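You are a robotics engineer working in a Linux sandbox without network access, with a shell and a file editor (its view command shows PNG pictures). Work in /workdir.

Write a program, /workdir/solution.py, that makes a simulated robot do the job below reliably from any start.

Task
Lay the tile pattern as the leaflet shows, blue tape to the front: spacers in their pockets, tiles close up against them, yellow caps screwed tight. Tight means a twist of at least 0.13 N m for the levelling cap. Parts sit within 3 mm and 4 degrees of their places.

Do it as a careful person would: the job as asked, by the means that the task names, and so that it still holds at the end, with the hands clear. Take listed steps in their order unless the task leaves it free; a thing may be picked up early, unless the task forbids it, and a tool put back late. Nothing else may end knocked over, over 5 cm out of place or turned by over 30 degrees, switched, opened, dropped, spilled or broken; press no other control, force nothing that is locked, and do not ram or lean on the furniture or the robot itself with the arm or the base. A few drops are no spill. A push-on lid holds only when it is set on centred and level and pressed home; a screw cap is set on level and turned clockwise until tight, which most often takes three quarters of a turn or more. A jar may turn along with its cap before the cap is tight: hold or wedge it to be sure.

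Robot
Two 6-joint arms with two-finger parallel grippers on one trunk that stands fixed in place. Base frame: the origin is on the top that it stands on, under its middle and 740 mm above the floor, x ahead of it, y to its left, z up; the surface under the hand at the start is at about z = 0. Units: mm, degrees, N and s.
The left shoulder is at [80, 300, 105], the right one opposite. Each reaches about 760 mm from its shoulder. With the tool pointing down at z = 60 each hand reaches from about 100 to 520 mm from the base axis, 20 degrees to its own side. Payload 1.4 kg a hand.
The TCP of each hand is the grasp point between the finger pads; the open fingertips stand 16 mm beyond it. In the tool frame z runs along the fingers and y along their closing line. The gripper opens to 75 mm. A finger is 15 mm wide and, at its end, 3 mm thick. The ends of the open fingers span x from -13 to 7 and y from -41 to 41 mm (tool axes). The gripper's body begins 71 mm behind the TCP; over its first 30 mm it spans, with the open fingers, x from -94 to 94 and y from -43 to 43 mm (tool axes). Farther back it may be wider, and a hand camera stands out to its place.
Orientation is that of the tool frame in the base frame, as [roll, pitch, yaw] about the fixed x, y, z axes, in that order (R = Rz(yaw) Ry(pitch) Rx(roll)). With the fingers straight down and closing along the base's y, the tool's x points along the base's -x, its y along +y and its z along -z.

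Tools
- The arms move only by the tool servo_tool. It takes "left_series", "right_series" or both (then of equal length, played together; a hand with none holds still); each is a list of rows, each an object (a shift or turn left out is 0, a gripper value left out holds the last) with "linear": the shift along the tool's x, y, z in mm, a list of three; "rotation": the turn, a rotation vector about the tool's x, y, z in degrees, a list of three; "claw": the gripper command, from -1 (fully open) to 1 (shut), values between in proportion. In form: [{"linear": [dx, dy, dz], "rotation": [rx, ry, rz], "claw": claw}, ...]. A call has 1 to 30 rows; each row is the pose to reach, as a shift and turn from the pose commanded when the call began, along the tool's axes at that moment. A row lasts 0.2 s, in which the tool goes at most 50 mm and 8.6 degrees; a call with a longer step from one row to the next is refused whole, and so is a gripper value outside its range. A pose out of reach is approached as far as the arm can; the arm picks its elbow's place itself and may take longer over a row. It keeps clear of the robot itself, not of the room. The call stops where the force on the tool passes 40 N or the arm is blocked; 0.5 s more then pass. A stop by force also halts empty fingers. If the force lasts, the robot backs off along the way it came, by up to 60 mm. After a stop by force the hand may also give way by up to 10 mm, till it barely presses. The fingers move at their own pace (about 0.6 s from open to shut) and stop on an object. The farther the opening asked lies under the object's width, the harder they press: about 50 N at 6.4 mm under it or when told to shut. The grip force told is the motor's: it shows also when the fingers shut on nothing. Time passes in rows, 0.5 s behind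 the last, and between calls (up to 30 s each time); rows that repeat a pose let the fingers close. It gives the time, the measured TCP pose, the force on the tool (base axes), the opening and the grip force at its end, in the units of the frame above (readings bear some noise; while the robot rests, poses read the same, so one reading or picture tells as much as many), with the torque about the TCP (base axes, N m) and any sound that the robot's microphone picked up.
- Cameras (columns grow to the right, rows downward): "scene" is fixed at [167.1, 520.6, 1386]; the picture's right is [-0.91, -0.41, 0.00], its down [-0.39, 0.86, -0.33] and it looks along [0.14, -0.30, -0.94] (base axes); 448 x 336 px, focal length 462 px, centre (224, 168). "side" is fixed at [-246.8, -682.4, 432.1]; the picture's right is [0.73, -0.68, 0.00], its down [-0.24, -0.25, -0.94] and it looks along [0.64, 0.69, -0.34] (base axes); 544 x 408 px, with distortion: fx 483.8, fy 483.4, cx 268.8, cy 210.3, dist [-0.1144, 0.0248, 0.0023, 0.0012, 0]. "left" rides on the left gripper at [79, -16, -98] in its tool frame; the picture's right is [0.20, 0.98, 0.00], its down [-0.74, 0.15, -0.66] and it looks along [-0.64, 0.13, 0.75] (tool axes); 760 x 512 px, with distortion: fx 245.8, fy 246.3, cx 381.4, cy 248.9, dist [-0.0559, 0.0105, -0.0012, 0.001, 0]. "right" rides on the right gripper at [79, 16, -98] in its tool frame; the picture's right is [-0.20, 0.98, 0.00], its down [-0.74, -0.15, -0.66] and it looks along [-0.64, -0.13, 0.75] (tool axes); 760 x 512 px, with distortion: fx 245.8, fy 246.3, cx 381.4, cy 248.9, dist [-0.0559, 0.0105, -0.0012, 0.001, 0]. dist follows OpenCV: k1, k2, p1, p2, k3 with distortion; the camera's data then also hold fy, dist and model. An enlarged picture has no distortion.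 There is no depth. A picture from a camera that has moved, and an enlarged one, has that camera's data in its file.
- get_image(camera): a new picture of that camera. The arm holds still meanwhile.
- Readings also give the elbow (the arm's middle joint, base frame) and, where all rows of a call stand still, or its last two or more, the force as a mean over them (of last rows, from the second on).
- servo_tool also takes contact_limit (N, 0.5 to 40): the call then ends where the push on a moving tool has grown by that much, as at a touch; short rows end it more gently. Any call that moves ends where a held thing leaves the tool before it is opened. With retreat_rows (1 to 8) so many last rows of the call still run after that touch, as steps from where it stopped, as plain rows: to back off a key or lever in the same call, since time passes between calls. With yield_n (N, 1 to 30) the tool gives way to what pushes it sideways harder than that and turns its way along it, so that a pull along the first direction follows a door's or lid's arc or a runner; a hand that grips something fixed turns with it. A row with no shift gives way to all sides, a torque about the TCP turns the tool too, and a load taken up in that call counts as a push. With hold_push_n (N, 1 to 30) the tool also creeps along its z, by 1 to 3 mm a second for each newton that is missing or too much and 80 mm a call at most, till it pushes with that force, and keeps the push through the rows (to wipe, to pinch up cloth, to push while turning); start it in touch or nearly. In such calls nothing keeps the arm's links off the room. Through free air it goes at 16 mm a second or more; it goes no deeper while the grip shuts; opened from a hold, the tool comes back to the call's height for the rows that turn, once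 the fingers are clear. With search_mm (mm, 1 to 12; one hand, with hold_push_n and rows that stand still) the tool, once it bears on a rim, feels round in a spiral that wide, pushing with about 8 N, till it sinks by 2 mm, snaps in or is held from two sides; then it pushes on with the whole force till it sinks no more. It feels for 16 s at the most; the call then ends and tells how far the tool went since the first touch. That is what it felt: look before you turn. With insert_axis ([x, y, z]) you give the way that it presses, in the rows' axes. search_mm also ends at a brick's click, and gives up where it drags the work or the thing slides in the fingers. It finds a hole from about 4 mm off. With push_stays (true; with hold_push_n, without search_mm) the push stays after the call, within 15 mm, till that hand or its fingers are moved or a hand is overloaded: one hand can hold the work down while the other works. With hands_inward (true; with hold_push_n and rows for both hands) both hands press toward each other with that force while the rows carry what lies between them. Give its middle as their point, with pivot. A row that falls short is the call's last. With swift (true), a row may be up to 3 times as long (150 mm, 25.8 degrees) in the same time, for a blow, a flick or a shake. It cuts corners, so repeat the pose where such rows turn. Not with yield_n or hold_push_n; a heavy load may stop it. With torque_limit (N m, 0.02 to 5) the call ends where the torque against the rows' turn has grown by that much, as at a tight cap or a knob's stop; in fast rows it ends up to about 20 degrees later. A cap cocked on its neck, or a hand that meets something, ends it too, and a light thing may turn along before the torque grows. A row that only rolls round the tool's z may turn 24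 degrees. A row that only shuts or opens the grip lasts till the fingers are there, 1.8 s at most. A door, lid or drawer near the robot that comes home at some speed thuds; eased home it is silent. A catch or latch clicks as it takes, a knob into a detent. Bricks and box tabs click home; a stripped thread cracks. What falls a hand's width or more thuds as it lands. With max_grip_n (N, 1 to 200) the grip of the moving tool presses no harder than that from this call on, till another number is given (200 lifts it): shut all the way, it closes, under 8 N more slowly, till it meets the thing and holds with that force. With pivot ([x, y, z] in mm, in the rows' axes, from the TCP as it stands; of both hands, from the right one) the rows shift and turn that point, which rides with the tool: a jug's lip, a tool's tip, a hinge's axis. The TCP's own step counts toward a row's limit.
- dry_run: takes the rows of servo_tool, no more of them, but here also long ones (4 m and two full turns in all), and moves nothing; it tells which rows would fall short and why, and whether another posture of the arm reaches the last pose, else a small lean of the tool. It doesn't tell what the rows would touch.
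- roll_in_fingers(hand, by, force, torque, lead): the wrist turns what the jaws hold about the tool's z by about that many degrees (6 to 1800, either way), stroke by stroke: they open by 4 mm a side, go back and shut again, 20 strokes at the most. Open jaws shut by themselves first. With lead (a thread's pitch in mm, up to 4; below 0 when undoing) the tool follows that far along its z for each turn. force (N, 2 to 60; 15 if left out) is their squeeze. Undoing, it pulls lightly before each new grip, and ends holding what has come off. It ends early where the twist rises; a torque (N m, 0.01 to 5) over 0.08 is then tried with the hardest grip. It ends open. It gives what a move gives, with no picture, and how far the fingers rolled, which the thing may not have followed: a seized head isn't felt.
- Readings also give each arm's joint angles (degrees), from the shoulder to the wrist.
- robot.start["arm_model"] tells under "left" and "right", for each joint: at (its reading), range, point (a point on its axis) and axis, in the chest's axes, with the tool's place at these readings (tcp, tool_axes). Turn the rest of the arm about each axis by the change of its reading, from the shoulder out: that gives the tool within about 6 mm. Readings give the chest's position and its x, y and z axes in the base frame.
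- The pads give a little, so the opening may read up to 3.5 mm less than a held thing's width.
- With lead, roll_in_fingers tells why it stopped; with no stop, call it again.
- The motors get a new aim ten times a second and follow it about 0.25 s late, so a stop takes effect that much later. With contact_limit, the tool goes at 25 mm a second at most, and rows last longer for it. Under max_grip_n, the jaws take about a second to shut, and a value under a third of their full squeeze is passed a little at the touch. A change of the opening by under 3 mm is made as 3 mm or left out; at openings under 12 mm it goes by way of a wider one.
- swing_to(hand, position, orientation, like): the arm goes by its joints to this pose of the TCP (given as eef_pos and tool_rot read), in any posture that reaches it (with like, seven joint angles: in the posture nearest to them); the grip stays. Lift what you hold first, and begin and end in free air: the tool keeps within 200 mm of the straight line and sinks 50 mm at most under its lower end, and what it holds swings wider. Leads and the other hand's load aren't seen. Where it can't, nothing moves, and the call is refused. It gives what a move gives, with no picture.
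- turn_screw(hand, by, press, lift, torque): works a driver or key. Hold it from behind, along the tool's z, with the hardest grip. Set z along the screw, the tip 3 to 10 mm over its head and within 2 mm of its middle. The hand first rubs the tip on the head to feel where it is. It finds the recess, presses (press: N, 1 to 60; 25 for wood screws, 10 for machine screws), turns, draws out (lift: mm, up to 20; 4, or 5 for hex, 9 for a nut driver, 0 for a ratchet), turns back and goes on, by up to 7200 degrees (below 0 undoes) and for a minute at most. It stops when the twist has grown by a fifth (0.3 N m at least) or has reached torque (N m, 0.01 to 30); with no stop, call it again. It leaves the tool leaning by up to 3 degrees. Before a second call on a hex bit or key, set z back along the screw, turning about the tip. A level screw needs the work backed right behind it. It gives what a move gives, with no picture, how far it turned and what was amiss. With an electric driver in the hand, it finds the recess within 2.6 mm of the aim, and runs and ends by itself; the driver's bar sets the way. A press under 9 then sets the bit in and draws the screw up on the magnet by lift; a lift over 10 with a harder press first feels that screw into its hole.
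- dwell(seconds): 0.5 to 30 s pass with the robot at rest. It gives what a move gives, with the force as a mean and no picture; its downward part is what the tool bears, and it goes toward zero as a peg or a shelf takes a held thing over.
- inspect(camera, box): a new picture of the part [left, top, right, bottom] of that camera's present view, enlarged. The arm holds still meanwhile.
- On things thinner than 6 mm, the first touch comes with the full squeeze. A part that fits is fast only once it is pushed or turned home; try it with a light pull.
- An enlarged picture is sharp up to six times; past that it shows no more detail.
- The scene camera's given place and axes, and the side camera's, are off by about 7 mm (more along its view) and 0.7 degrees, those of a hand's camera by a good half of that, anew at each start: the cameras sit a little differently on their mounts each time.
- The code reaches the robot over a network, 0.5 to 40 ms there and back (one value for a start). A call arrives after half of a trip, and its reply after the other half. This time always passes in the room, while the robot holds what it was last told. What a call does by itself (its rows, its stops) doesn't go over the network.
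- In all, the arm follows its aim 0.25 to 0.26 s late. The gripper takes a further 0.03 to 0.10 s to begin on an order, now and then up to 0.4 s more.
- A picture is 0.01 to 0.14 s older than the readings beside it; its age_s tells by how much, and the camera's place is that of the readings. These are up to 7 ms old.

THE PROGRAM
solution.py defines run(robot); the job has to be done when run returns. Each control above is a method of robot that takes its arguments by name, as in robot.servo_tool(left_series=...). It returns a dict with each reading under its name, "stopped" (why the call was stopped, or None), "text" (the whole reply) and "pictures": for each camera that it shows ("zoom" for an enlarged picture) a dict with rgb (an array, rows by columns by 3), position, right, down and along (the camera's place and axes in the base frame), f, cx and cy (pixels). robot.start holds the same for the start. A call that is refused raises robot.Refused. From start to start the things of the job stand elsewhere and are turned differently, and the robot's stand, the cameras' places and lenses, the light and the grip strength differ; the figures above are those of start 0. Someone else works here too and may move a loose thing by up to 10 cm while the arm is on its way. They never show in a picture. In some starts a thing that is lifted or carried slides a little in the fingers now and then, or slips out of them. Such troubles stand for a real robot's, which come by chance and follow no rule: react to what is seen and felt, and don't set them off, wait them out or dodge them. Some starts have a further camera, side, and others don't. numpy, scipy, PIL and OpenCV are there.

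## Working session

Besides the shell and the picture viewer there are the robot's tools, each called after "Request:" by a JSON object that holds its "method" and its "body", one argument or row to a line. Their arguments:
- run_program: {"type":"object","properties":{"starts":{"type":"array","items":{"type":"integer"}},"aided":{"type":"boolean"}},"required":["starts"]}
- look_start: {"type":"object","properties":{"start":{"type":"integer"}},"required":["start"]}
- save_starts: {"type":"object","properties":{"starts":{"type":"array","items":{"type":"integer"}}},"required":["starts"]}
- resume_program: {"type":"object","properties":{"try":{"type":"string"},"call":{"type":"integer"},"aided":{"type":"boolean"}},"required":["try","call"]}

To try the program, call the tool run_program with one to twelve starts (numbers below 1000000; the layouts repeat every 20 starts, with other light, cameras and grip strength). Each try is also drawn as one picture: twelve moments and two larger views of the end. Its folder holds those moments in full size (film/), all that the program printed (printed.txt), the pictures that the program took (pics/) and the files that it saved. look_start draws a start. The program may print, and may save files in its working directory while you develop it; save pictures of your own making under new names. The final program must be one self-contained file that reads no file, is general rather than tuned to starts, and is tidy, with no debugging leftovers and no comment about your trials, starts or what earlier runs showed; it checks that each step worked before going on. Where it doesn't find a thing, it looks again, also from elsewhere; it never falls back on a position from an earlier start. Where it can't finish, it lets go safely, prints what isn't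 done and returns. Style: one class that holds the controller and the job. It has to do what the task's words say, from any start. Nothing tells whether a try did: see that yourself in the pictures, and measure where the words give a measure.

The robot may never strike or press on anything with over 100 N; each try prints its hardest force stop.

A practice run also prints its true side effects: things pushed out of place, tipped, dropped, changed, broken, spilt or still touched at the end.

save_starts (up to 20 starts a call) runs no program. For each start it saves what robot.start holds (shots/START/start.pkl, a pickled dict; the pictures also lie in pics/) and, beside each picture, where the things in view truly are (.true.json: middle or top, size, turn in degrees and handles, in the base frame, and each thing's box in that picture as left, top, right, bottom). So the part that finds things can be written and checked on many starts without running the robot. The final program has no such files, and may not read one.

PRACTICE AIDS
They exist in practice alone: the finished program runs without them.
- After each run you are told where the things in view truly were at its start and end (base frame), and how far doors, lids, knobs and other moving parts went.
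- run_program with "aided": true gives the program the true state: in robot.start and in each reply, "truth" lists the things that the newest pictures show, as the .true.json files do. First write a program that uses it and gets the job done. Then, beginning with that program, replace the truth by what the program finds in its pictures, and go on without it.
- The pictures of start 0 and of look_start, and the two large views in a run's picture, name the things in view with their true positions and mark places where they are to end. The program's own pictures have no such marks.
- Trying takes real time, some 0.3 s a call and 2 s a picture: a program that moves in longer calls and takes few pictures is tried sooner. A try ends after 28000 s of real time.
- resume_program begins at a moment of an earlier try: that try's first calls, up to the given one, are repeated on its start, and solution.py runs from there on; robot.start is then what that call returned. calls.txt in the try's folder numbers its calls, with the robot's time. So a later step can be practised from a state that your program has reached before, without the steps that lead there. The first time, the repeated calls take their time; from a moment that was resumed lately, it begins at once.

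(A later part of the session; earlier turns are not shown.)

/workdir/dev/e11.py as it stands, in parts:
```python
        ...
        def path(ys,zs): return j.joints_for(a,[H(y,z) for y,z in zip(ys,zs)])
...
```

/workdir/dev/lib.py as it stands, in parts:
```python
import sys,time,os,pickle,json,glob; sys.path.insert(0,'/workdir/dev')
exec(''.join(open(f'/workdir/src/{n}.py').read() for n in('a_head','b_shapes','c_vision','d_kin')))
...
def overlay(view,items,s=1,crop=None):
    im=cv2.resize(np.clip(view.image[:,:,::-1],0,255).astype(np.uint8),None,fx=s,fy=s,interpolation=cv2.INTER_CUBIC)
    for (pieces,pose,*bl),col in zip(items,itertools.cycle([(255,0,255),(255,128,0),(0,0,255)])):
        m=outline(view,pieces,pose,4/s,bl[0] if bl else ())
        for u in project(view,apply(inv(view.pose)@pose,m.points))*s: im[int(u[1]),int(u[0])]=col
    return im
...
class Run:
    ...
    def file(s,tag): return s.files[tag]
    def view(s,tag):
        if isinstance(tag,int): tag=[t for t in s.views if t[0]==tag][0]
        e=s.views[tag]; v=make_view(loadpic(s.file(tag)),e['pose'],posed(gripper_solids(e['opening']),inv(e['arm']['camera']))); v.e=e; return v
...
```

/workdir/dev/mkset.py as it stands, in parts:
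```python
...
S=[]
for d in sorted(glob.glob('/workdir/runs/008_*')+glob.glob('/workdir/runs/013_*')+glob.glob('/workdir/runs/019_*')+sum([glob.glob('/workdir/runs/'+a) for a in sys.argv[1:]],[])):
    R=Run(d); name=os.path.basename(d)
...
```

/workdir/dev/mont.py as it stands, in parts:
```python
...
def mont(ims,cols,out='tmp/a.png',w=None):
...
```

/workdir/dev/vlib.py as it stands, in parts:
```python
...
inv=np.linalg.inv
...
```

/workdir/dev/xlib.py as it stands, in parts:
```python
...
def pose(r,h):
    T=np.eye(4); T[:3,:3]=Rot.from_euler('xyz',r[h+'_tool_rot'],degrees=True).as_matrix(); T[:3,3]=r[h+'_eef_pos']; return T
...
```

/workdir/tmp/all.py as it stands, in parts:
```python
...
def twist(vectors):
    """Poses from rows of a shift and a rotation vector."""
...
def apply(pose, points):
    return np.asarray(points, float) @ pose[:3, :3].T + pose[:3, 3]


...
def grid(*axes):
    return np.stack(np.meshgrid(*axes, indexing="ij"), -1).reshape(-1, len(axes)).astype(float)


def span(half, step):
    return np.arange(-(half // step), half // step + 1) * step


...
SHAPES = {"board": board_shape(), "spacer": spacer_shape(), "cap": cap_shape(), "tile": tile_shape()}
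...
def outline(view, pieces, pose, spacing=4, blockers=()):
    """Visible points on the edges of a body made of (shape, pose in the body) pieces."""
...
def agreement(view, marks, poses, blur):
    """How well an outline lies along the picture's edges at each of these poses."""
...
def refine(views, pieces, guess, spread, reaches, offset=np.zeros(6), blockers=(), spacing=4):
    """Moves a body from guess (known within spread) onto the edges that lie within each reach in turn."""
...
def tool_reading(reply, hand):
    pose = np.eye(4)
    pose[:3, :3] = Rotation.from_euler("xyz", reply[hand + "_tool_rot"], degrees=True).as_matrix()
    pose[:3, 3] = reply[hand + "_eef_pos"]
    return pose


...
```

View /workdir/tmp/a.png

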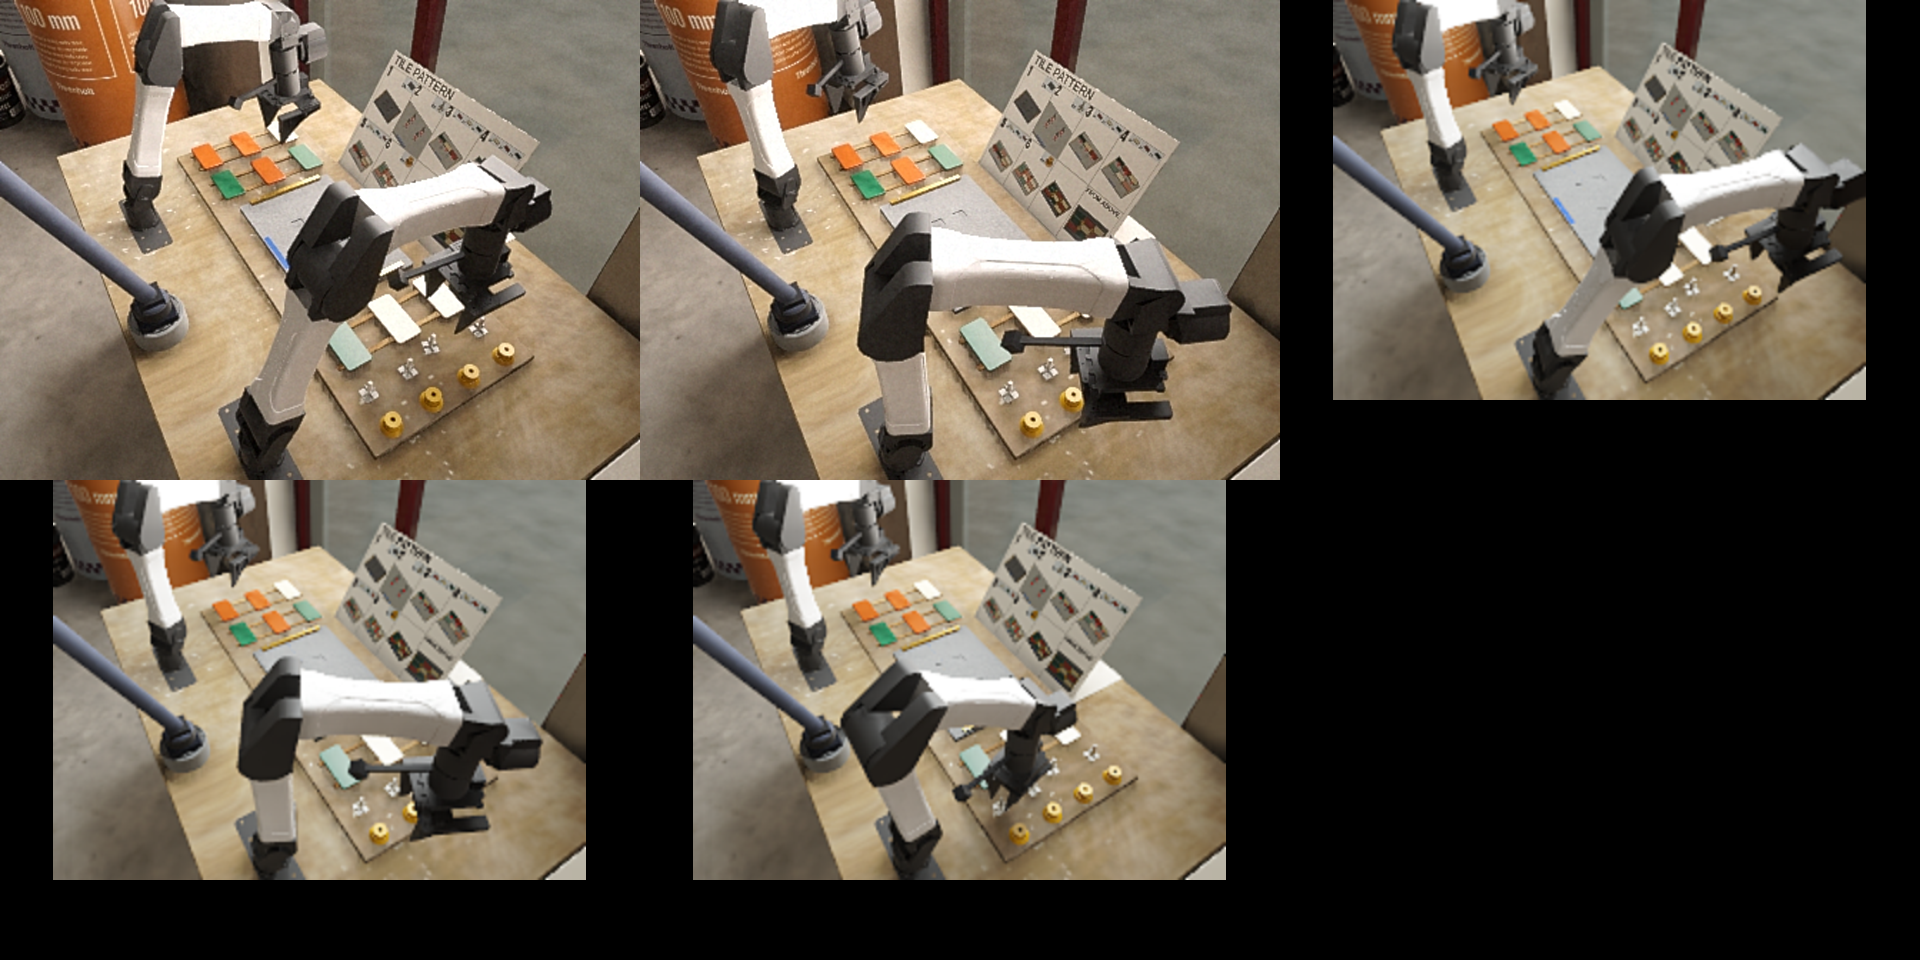

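```bash
cd /workdir; cat > tmp/q2.py <<'E'
import sys; sys.path.insert(0,'dev')
from lib import *
for d in sorted(glob.glob('runs/'+sys.argv[1])):
    r=Run(d); last=None; prev=None; A=[];B=[];Cn=[]; T={}
    tt={int(l.split()[0]):float(l.split()[1]) for l in open(d+'/calls.txt') if l[0].isdigit()}
    for e in r.log:
        if e['kind']=='call': last=e; prev=None
        if e['kind']=='view':
            h=e['arm']['name']; j=json.load(open(r.file(e['tag'])[:-4]+'.json')); p=np.array(j['position'])
            if prev is not None: (A if tt[e['tag'][0]]-prev[1]<.3 else B).append(norm(p-prev[0]))
            else: T.setdefault(h,[]).append(apply(inv(tool_reading(last['r'],h)),p))
            prev=(p,tt[e['tag'][0]])
    print(d,'quick',len(A),np.percentile(A,[50,90,100]),'later',np.array(B),[np.std(t,0) for t in T.values()])
E
python3 tmp/q2.py '020_*'
```

```text
runs/020_start202 quick 42 [0.1  0.29 0.59] later [] [array([0.86, 0.58, 0.2 ]), array([0.54, 0.51, 0.19])]
runs/020_start204 quick 55 [0.1  0.24 1.41] later [] [array([0.75, 0.32, 0.16]), array([0.44, 0.37, 0.18])]
runs/020_start206 quick 56 [0.14 0.24 0.58] later [] [array([0.65, 0.36, 0.15]), array([0.47, 0.39, 0.18])]
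runs/020_start208 quick 60 [0.14 0.49 0.96] later [] [array([0.84, 0.5 , 0.19]), array([0.51, 0.59, 0.22])]
runs/020_start212 quick 58 [0.14 0.36 0.73] later [] [array([0.34, 0.4 , 0.15]), array([0.44, 0.42, 0.17])]
runs/020_start216 quick 55 [0.1  0.2  0.45] later [] [array([0.25, 0.69, 0.16]), array([0.47, 0.4 , 0.18])]
```

```bash
cd /workdir; cat > tmp/q2.py <<'E'
import sys; sys.path.insert(0,'dev')
from lib import *
for d in sorted(glob.glob('runs/'+sys.argv[1])):
    r=Run(d); last=None; prev=None; T={}
    for e in r.log:
        if e['kind']=='call': last=e; prev=None
        if e['kind']=='view' and prev is None:
            h=e['arm']['name']; j=json.load(open(r.file(e['tag'])[:-4]+'.json')); prev=1
            T.setdefault(h,[]).append((tool_reading(last['r'],h),np.array(j['position'])))
    for h,L in T.items():
        A=np.concatenate([np.c_[P[:3,:3],np.eye(3)] for P,p in L]); b=np.concatenate([p-P[:3,3] for P,p in L]); x=np.linalg.lstsq(A,b,rcond=None)[0]
        print(d,h,x,(b-A@x).reshape(-1,3).std(0))
E
python3 tmp/q2.py '020_*'
```

```text
runs/020_start202 left [ 78.63 -16.26 -98.09  -0.49  -1.03   0.83] [0.13 0.16 0.13]
runs/020_start202 right [ 78.62  16.32 -97.71   0.07   0.81  -0.15] [0.16 0.17 0.16]
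runs/020_start204 left [ 78.6  -16.3  -97.85  -0.07  -0.79   0.78] [0.2  0.15 0.15]
runs/020_start204 right [ 78.66  16.29 -97.74  -0.2    0.56  -0.08] [0.17 0.17 0.17]
runs/020_start206 left [ 78.63 -16.3  -98.12   0.11   0.85   0.53] [0.17 0.2  0.15]
runs/020_start206 right [ 78.64  16.28 -97.8    0.24  -0.57  -0.13] [0.19 0.17 0.17]
runs/020_start208 left [ 78.55 -16.28 -98.2    0.75   0.73   0.73] [0.17 0.21 0.16]
runs/020_start208 right [ 78.56  16.31 -98.25  -0.33  -0.74  -0.68] [0.2  0.2  0.18]
runs/020_start212 left [ 78.61 -16.25 -97.67  -0.77   0.14   0.92] [0.16 0.16 0.14]
runs/020_start212 right [ 78.66  16.35 -97.5    0.64   0.07   0.24] [0.17 0.18 0.16]
runs/020_start216 left [ 78.62 -16.28 -98.19  -0.75   0.32   0.48] [0.13 0.16 0.15]
runs/020_start216 right [ 78.64  16.31 -97.69   0.69   0.01  -0.02] [0.15 0.18 0.17]
```

```bash
cd /workdir; cat > tmp/q3.py <<'E'
import sys; sys.path.insert(0,'dev')
from lib import *
ims=[]
for run,n in(('020_start204',306),('019_start100',377)):
    r=Run(run); e=[e for e in r.fits if e['by']=='sight_held' and e['tags'][0][0]==n][0]; V=[r.view(t) for t in e['tags']]; P=[(SHAPES[k],T) for k,T in e['pieces']]
    for st in (np.zeros(6),e['fit']['offset'],[0,0,-2,0,0,0],[2,0,0,0,0,0],[-2,0,0,0,0,0],[0,0,2,0,0,0]):
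        f=refine(V,P,e['guess'],e['spread'],np.geomspace(2.25,.5,4),np.array(st,float),e['blockers']); print(run,f.offset,'q%.2f n%d m%.2f'%(f.quality,f.seen,f.merit))
    f=refine(V,P,e['guess'],e['spread'],np.geomspace(2.25,.5,4),np.zeros(6),e['blockers'])
    ims+=[overlay(V[0],[(P,e['guess'],e['blockers'])]),overlay(V[0],[(P,f.pose,e['blockers'])]),overlay(V[0],[(P,e['fit']['pose'],e['blockers'])])]
mont(ims,3,w=760)
E
python3 tmp/q3.py
```

```text
020_start204 [-1.07  0.18 -1.3   0.11  0.78  0.03] q0.41 n349 m2.38
020_start204 [ -0.67   0.39   0.38   0.57 -15.02  -0.28] q0.60 n332 m3.17
020_start204 [ 0.36  0.27 -4.67 -0.42 -1.93 -0.44] q0.71 n343 m3.98
020_start204 [-0.86  0.46  0.22 -0.62  0.35  0.98] q0.25 n350 m1.41
020_start204 [-2.46  0.11  0.18  0.65  1.21  0.07] q0.44 n353 m2.52
020_start204 [-0.57 -0.08  2.73 -0.04 -4.   -0.26] q0.35 n339 m1.98
019_start100 [ 1.79 -0.27 -1.69  0.14 -2.05  0.51] q0.38 n362 m2.20
019_start100 [ 1.34  0.03  5.63 -0.79 -9.93  0.04] q0.53 n306 m2.76
019_start100 [-0.03  0.07 -0.33  0.36 -2.04  0.45] q0.42 n363 m2.43
019_start100 [ 1.58  0.11  0.18 -0.19  0.11  0.23] q0.66 n363 m3.87
019_start100 [-0.93  0.24  1.06  0.45 -1.1   0.58] q0.45 n361 m2.59
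019_start100 [ 1.6  -0.16 -1.41  0.03 -1.87  0.45] q0.37 n362 m2.18
```

View /workdir/tmp/a.png

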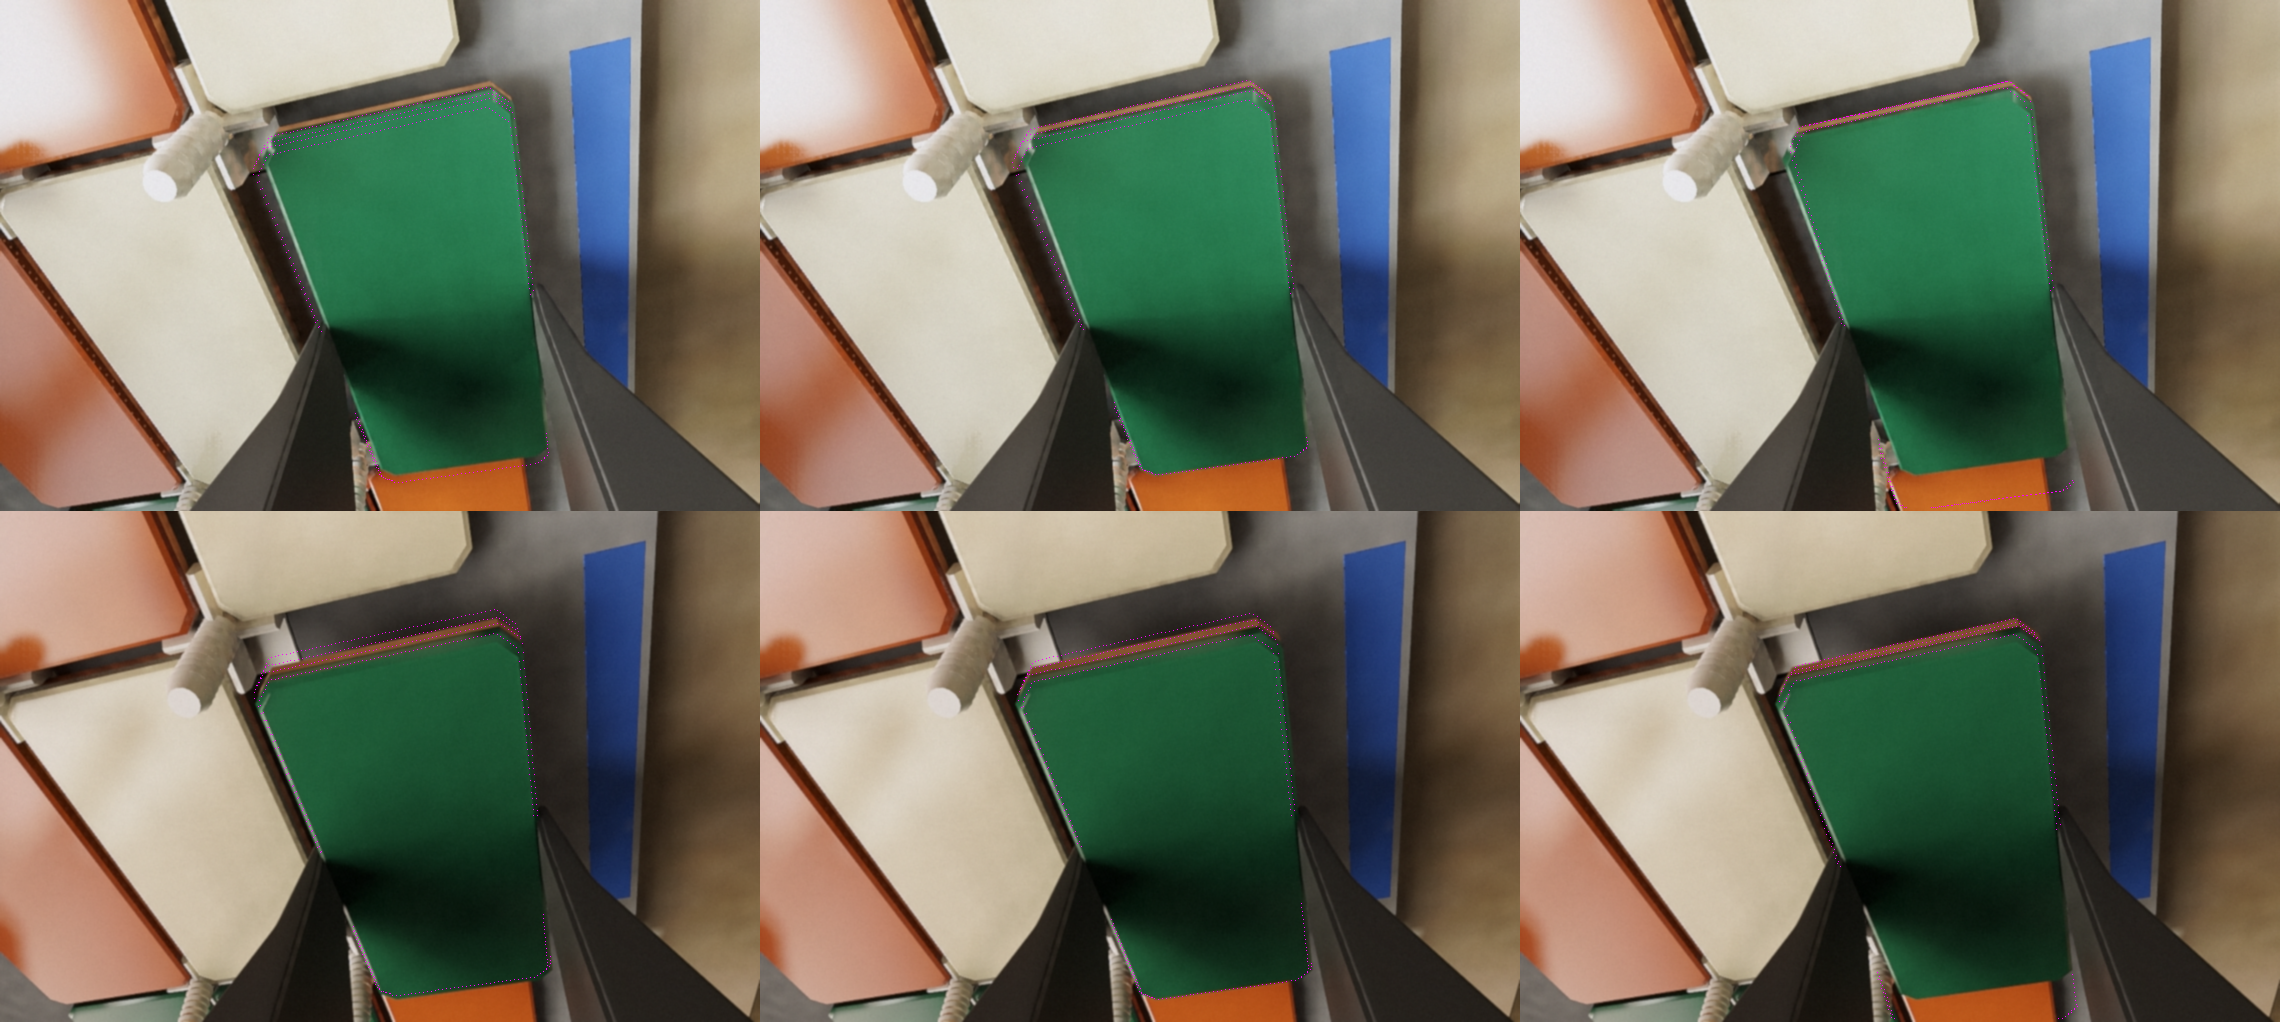

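```bash
cd /workdir; cat > dev/hb.py <<'E'
import sys; sys.path.insert(0,'/workdir/dev')
from lib import *
out=[]
def cands(view,P,guess,offsets,grain,bl,tries,sep):
    scale = view.focal[0] / norm(guess[:3, 3] - view.pose[:3, 3]); marks = outline(view, P, guess, max(6, 2 * scale), bl); poses = guess @ twist(offsets); st=[];tried=[]
    for i in np.argsort(-agreement(view, marks, poses, 0.5 * grain * scale))[:2000]:
        points = apply(poses[i], marks.points)
        if all(norm(points - other, axis=1).max() > sep * grain for other in tried): tried.append(points); st.append(offsets[i])
        if len(st)==tries: break
    return st
for d in sorted(glob.glob('/workdir/runs/019_*')+glob.glob('/workdir/runs/020_*'))[int(sys.argv[1])::2]:
    r=Run(d)
    for e in r.fits:
        if e['by']!='sight_held' or e['pieces'][0][0]!='tile': continue
        V=[r.view(t) for t in e['tags']]; P=[(SHAPES[k],T) for k,T in e['pieces']]; g,sp,bl=e['guess'],e['spread'],e['blockers']
        A=grid(span(9, 1.5), span(3, 1.5), np.arange(-9, 4, 1.5), [0], span(15, 3.75),[0]); B=A[A[:,4]==0]
        R={}
        for name,st in dict(zero=[np.zeros(6)],full=cands(V[0],P,g,A,1.5,bl,8,2.5),flat=cands(V[0],P,g,B,1.5,bl,6,1.5)).items():
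            R[name]=[refine(V,P,g,sp,np.geomspace(2.25,.5,4),s,bl,8) for s in st]
        best=max((f for F in R.values() for f in F if f),key=lambda f:f.merit)
        out.append(Record(run=d[-3:],n=e['tags'][0][0],R=R,old=e['fit']))
pickle.dump(out,open('/workdir/tmp/hb%s.pkl'%sys.argv[1],'wb'))
E
export OMP_NUM_THREADS=1; time (python3 dev/hb.py 0 & python3 dev/hb.py 1; wait); cat > tmp/q4.py <<'E'
import pickle,numpy as np
np.set_printoptions(precision=1,suppress=True)
O=sum([pickle.load(open(f'/workdir/tmp/hb{i}.pkl','rb')) for i in (0,1)],[])
m=lambda F:max(f.merit for f in F if f)
for name,pick in dict(zero=lambda R:R['zero'],z_full4=lambda R:R['zero']+R['full'][:4],z_full8=lambda R:R['zero']+R['full'],z_flat2=lambda R:R['zero']+R['flat'][:2],z_flat3_full3=lambda R:R['zero']+R['flat'][:3]+R['full'][:3],z_flat6=lambda R:R['zero']+R['flat']).items():
    x=np.array([m(pick(o.R))/m(sum(o.R.values(),[])) for o in O]); print(name,len(x),[(t,int((x<t).sum())) for t in (.97,.9,.8)])
for o in O:
    b=max(sum(o.R.values(),[]),key=lambda f:f.merit); 
    if np.abs(b.offset-o.old['offset']).max()>1.2 or np.abs(b.offset).max()>2.5: print(o.run,o.n,'best',b.offset,'q%.2f'%b.quality,'old',o.old['offset'],'q%.2f'%o.old['quality'])
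E
python3 tmp/q4.py
```

```text
zero 102 [(0.97, 29), (0.9, 23), (0.8, 21)]
z_full4 102 [(0.97, 4), (0.9, 2), (0.8, 1)]
z_full8 102 [(0.97, 3), (0.9, 2), (0.8, 1)]
z_flat2 102 [(0.97, 3), (0.9, 0), (0.8, 0)]
z_flat3_full3 102 [(0.97, 1), (0.9, 0), (0.8, 0)]
z_flat6 102 [(0.97, 1), (0.9, 0), (0.8, 0)]
100 196 best [-0.4 -0.1 -3.3  0.2 -2.9 -0.1] q0.78 old [-0.4 -0.1 -3.3  0.1 -2.9 -0.1] q0.79
100 226 best [ 0.1  0.1 -3.9 -0.4 -0.9  0. ] q0.72 old [ 0.1  0.1 -3.9 -0.4 -0.9  0.1] q0.73
100 377 best [ 1.6  0.1  0.1 -0.2  0.   0.2] q0.66 old [ 1.3  0.   5.6 -0.9 -9.9  0. ] q0.53
204 145 best [ 0.3 -0.1 -3.7  0.6 -2.6 -0.4] q0.69 old [ 0.3 -0.1 -3.8  0.8 -2.7 -0.4] q0.68
204 206 best [-0.3  0.3 -3.4 -0.4 -1.  -0.5] q0.73 old [-0.3  0.3 -3.3 -0.4 -0.8 -0.5] q0.70
204 257 best [-0.7 -0.1 -3.4  0.4 -1.4 -0.2] q0.75 old [-0.7 -0.1 -3.4  0.4 -1.4 -0.3] q0.76
204 306 best [ 0.4  0.3 -4.7 -0.5 -2.  -0.4] q0.71 old [ -0.4   0.2  -0.7  -0.2 -14.9  -0.3] q0.56
208 267 best [-0.1  0.  -3.1  0.2 -1.7 -0.4] q0.73 old [-0.1  0.  -3.1  0.2 -1.7 -0.4] q0.74
real	0m42.541s
user	1m16.147s
sys	0m1.193s
```

```bash
cd /workdir; ls; wc -l src/*.py; cat src/a_head.py src/b_shapes.py
```

```text
__pycache__
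dev
pics
runs
shots
solution.py
src
start0
tmp
  120 src/a_head.py
  144 src/b_shapes.py
  311 src/c_vision.py
  157 src/d_kin.py
  142 src/e_motion.py
  211 src/f_look.py
  101 src/g_plan.py
  294 src/h_work.py
    4 src/z_run.py
 1484 total
"""Lays the tile pattern of the leaflet: spacers, three rows of tiles, levelling caps.

Each part is found by fitting its edges to the hand cameras' pictures. The arms are first calibrated
on the backer board; every grip and every placement is then steered by pictures taken close by.
Units are mm and degrees. Poses are 4 x 4 matrices; a part's origin is the middle of its underside,
the board's is the middle of its face, with x along the tape and the tape on the side of -y.
"""
import itertools
from types import SimpleNamespace as Record

import cv2
import numpy as np
from numpy.linalg import inv, norm
from scipy.ndimage import gaussian_filter1d
from scipy.optimize import least_squares, linear_sum_assignment
from scipy.spatial import ConvexHull
from scipy.spatial.transform import Rotation

HANDS = ("left", "right")
SIDE = {"left": 1, "right": -1}
DOWN = np.diag([-1.0, 1.0, -1.0, 1.0])

# The kit.
PATTERN = {"middle": ("green", "cream", "red"), "back": ("green", "red", "cream"), "front": ("red", "green", "cream")}
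ROW_AT = {"middle": 0, "back": 54, "front": -54}
COLUMN_AT = (-104, 0, 104)
POCKETS = [(u, v) for u in (-52, 52) for v in (-27, 27)]
POCKET_DEPTH = 4
BOARD_THICKNESS = 12
RACK_HEIGHT = 6
HEIGHT = {"spacer": 40, "tile": 9, "cap": 24}
CAP_SEAT = 10.1
CAP_PITCH = 2.5
CAP_TWIST = 0.165
STOCK = {"spacer": 4, "cap": 4, "green": 3, "red": 3, "cream": 3}

# Grips: the width between the fingers, the tips' height over the part's underside, the openings before and after,
# the headings that the hand may have, and how many turns of the part look alike.
GRIP = {"spacer": Record(width=8, tips=22, wide=34, loose=24, headings=np.arange(0, 360, 15), alike=4),
        "tile": Record(width=50, tips=1.5, wide=75, loose=56, headings=np.array([0, 180]), alike=2),
        "cap": Record(width=25.5, tips=10.5, wide=52, loose=38, headings=np.arange(0, 360, 15), alike=24)}
LEANS = np.array([0, 4, 8, 12, 16, 20])

# The arms.
JOINTS = [0, 1, 3, 4, 5, 6]
FRICTION = np.array([0.15, 0.43, 0.25, 0.28, 0.28, 0.25])
BACKLASH = np.array([0.13, 0.05, 0.02, 0.02, 0.05, 0.04])
SWERVE = np.array([0.3, 0, 0, 0, 0.5, 0.5])
MID_POSTURE = np.array([0, 25, 80, 75, 90, 0])
MODEL_SPREAD = np.r_[[3] * 6, [1] * 6, [1.5] * 3, 3, 3, 3, 0.5, 0.5, 0.1, 1, 1, 1, 0.4, 0.4, 0.4]
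FULL_OPENING = 75
FINGERTIP = 16
# A finger's cross-sections in the tool's frame: z, the x of its far edge, its thickness.
FINGER = np.array([(-75, -70, 29), (-52, -62, 29), (-10, -28, 7.2), (16, -5, 2.7)])
# The postures from which an arm looks at the board: turn, lean, roll, height, distance before the middle.
POSTURES = [(0, 8, 0, 125, 0), (50, 5, 8, 125, 0), (20, 3, 0, 70, 50), (100, 15, -6, 90, 30), (55, 22, -8, 70, 20),
            (5, 25, 8, 110, 0), (-45, 5, -8, 80, 30), (-95, 10, 5, 100, 20)]


# Poses

def twist(vectors):
    """Poses from rows of a shift and a rotation vector."""
    vectors = np.asarray(vectors, float)
    flat = vectors.reshape(-1, 6)
    poses = np.tile(np.eye(4), (len(flat), 1, 1))
    poses[:, :3, :3] = Rotation.from_rotvec(flat[:, 3:], degrees=True).as_matrix()
    poses[:, :3, 3] = flat[:, :3]
    return poses.reshape(vectors.shape[:-1] + (4, 4))


def untwist(poses):
    return np.concatenate([poses[..., :3, 3], Rotation.from_matrix(poses[..., :3, :3]).as_rotvec(degrees=True)], -1)


def frame(x=0.0, y=0.0, z=0.0, yaw=0.0):
    return twist([x, y, z, 0, 0, yaw])


def pitched(angle):
    return twist([0, 0, 0, 0, angle, 0])


def apply(pose, points):
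    return np.asarray(points, float) @ pose[:3, :3].T + pose[:3, 3]


def bearing(vector):
    return np.degrees(np.arctan2(vector[..., 1], vector[..., 0]))


def yaw_of(pose):
    return bearing(pose[..., :3, 0])


def tilt_of(pose):
    return np.degrees(np.arccos(np.clip(pose[2, 2], -1, 1)))


def wrap(angle, period=360):
    return (angle + period / 2) % period - period / 2


def levelled(pose, z=None, yaw=None):
    return frame(*pose[:2, 3], pose[2, 3] if z is None else z, yaw_of(pose) if yaw is None else yaw)


def between(first, second, count):
    """Poses on the straight way from first to second, without the first."""
    return first @ twist(np.linspace(0, 1, count + 1)[1:, None] * untwist(inv(first) @ second))


def grid(*axes):
    return np.stack(np.meshgrid(*axes, indexing="ij"), -1).reshape(-1, len(axes)).astype(float)


def span(half, step):
    return np.arange(-(half // step), half // step + 1) * step


# Shapes: straight edges, the flanks of round bodies, and convex solids that hide what lies behind them

def solid(*rings, grow=-0.15):
    planes = np.unique(np.round(ConvexHull(np.concatenate(rings)).equations, 4), axis=0)
    planes[:, 3] -= grow
    return planes


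def rectangle(a, b, z, x=0.0, y=0.0):
    return np.array([[x - a, y - b, z], [x + a, y - b, z], [x + a, y + b, z], [x - a, y + b, z]], float)


def octagon(a, b, cut, z):
    half = np.array([[-a + cut, -b], [a - cut, -b], [a, -b + cut], [a, b - cut]])
    return np.c_[np.r_[half, -half], np.full(8, z)]


def circle(radius, z, count=24):
    angles = np.arange(count) * 2 * np.pi / count
    return np.c_[radius * np.cos(angles), radius * np.sin(angles), np.full(count, z)]


def lines(starts, ends, weight=1.0, sign=0):
    """Edges; sign is 1 if the picture is brighter to their left, -1 if darker, 0 if that is unknown."""
    return [np.r_[a, b, weight, sign] for a, b in zip(starts, ends)]


def loop(ring, weight=1.0, sign=0):
    return lines(ring, np.roll(ring, -1, 0), weight, sign)


def shape(edges, solids, flanks=()):
    cloud = [np.linspace(edge[:3], edge[3:6], int(norm(edge[3:6] - edge[:3]) / 7) + 1, endpoint=False) for edge in edges]
    return Record(edges=np.array(edges), solids=solids, flanks=flanks, cloud=np.concatenate(cloud))


def board_shape():
    a, b = 168, 115
    edges = loop(rectangle(a, b, 0), sign=1) + loop(rectangle(a, b, -BOARD_THICKNESS), 0.3)
    edges += loop(rectangle(50, 6, 0.2, y=-107), sign=-1)
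    solids = [solid(rectangle(a, b, -POCKET_DEPTH - 0.1), rectangle(a, b, -BOARD_THICKNESS))]
    for x in (-161, 161):
        top, foot = rectangle(5, 90, 9.2, x), rectangle(5, 90, 0, x)
        edges += loop(top) + loop(foot, 0.7) + lines(top, foot)
        solids.append(solid(top, foot))
    for x, y in POCKETS:
        edges += loop(rectangle(12.5, 12.5, 0, x, y), sign=-1) + loop(rectangle(12.5, 12.5, -POCKET_DEPTH, x, y), 0.7)
    for low, high in ((-a, -64.5), (-39.5, 39.5), (64.5, a)):
        solids.append(solid(*[rectangle((high - low) / 2, b, z, x=(low + high) / 2) for z in (0, -BOARD_THICKNESS)]))
    for low, high in ((-b, -39.5), (-14.5, 14.5), (39.5, b)):
        solids.append(solid(*[rectangle(a, (high - low) / 2, z, y=(low + high) / 2) for z in (0, -BOARD_THICKNESS)]))
    return shape(edges, solids)


def spacer_shape():
    top, foot = rectangle(12, 12, 3.9), rectangle(12, 12, 2.1)
    edges = loop(top) + loop(foot, 0.4) + loop(circle(2.75, 40, 12), 0.7)
    solids = [solid(top, foot), solid(circle(3.95, 3.9, 12), circle(3.95, 36.1, 12), circle(2.75, 40, 12))]
    for yaw in (0, 90):
        root, shoulder, crest = (apply(frame(yaw=yaw), rectangle(12, w, z)) for w, z in ((1.6, 3.9), (1.6, 10.7), (0.45, 12.45)))
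        edges += loop(root, 0.6) + loop(shoulder, 0.6) + loop(crest, 0.6) + lines(root, shoulder)
        solids.append(solid(root, shoulder, crest))
    return shape(edges, solids, [(3.95, 12.5, 3.95, 36.1), (3.95, 36.1, 2.75, 40)])


def cap_shape():
    flange, waist, top = circle(19, 0), circle(12.55, 8), circle(12.55, 24)
    edges = loop(flange) + loop(waist, 0.5) + loop(top) + loop(circle(4.45, 24, 16))
    return shape(edges, [solid(flange, circle(19, 1), waist), solid(waist, top)], [(12.8, 8, 12.8, 23)])


def tile_shape():
    foot, glaze, brow = (octagon(50, 25, 3.5, z) for z in (1.2, 4.8, 7.7))
    top = octagon(49.05, 24.05, 3.5, 9)
    return shape(loop(foot) + loop(glaze, 0.7) + loop(brow, 0.7) + loop(top, 0.7), [solid(foot, brow, top)])


def finger_shape(opening):
    """The dark outline of the two fingertips, in the tool's frame."""
    edges = []
    for side in (-1, 1):
        rim = np.array([[7, 7, -9.6], [6.6, 3.6, 11], [6.5, 2.65, 15.7], [5.5, 0.35, 16], [-4.8, 0.35, 16],
                        [-7.8, 0.35, 13], [-12.6, 0.3, 7.4], [-17.5, 0.3, 1.7]])
        rim[:, 1] = side * (rim[:, 1] + opening / 2)
        edges += lines(rim[:-1], rim[1:], sign=-side)
    return shape(edges, [])


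def gripper_solids(opening):
    solids = [solid(rectangle(45, 70, -55, -37), rectangle(45, 70, -200, -37), grow=1)]
    for side in (-1, 1):
        rings = [rectangle((7 - far) / 2, thick / 2, z, (7 + far) / 2, side * (opening + thick) / 2) for z, far, thick in FINGER]
        solids += [solid(a, b, grow=1) for a, b in zip(rings, rings[1:])]
    return solids


def in_the_way(hands, opening, points, margin):
    """For each pose of the hand, whether one of the points is this near to the gripper or between its fingers."""
    x, y, z = ((points - hands[:, None, :3, 3]) @ hands[:, :3, :3]).transpose(2, 0, 1)
    far, thick = (np.interp(z, FINGER[:, 0], column) for column in FINGER.T[1:])
    fingers = (z < FINGERTIP + margin) & (far - margin < x) & (x < 7 + margin) & (np.abs(y) < opening / 2 + thick + margin)
    return (fingers | (z < margin - 71) & (np.abs(x) < 100) & (np.abs(y) < 75)).any(1)


def grips_on(kind):
    """The hand's poses in a part's frame, by heading and lean."""
    grip = GRIP[kind]
    turns, leans = twist(np.outer(grip.headings, np.eye(6)[5])), twist(np.outer(-LEANS, np.eye(6)[4]))
    return turns[:, None] @ frame(x=-6, z=grip.tips) @ leans @ DOWN @ frame(x=-7, z=-FINGERTIP)


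SHAPES = {"board": board_shape(), "spacer": spacer_shape(), "cap": cap_shape(), "tile": tile_shape()}


def posed(solids, pose):
    back = inv(pose)
    return [planes @ back for planes in solids]


def flank_edges(body, eye):
    """The lines along which the eye sees the round parts of a body end."""
    edges = []
    for r0, z0, r1, z1 in body.flanks:
        cosine = (r0 + (r1 - r0) * (eye[2] - z0) / (z1 - z0)) / max(norm(eye[:2]), 1e-6)
        if abs(cosine) < 1:
            angles = np.arctan2(eye[1], eye[0]) + np.array([-1, 1]) * np.arccos(cosine)
            rays = np.c_[np.cos(angles), np.sin(angles), [0, 0]]
            edges += lines(r0 * rays + [0, 0, z0], r1 * rays + [0, 0, z1])
    return np.array(edges).reshape(-1, 8)


def hidden(eye, points, solids):
    result = np.zeros(len(points), bool)
    for planes in solids:
        start = planes[:, :3] @ eye + planes[:, 3]
        end = points @ planes[:, :3].T + planes[:, 3]
        with np.errstate(divide="ignore", invalid="ignore"):
            crossing = start / (start - end)
        enters = np.where((start > 0) & (end <= 0), crossing, 0).max(1)
        leaves = np.where((start <= 0) & (end > 0), crossing, 1).min(1)
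        result |= (enters < leaves) & ~((start > 0) & (end > 0)).any(1)
    return result
```

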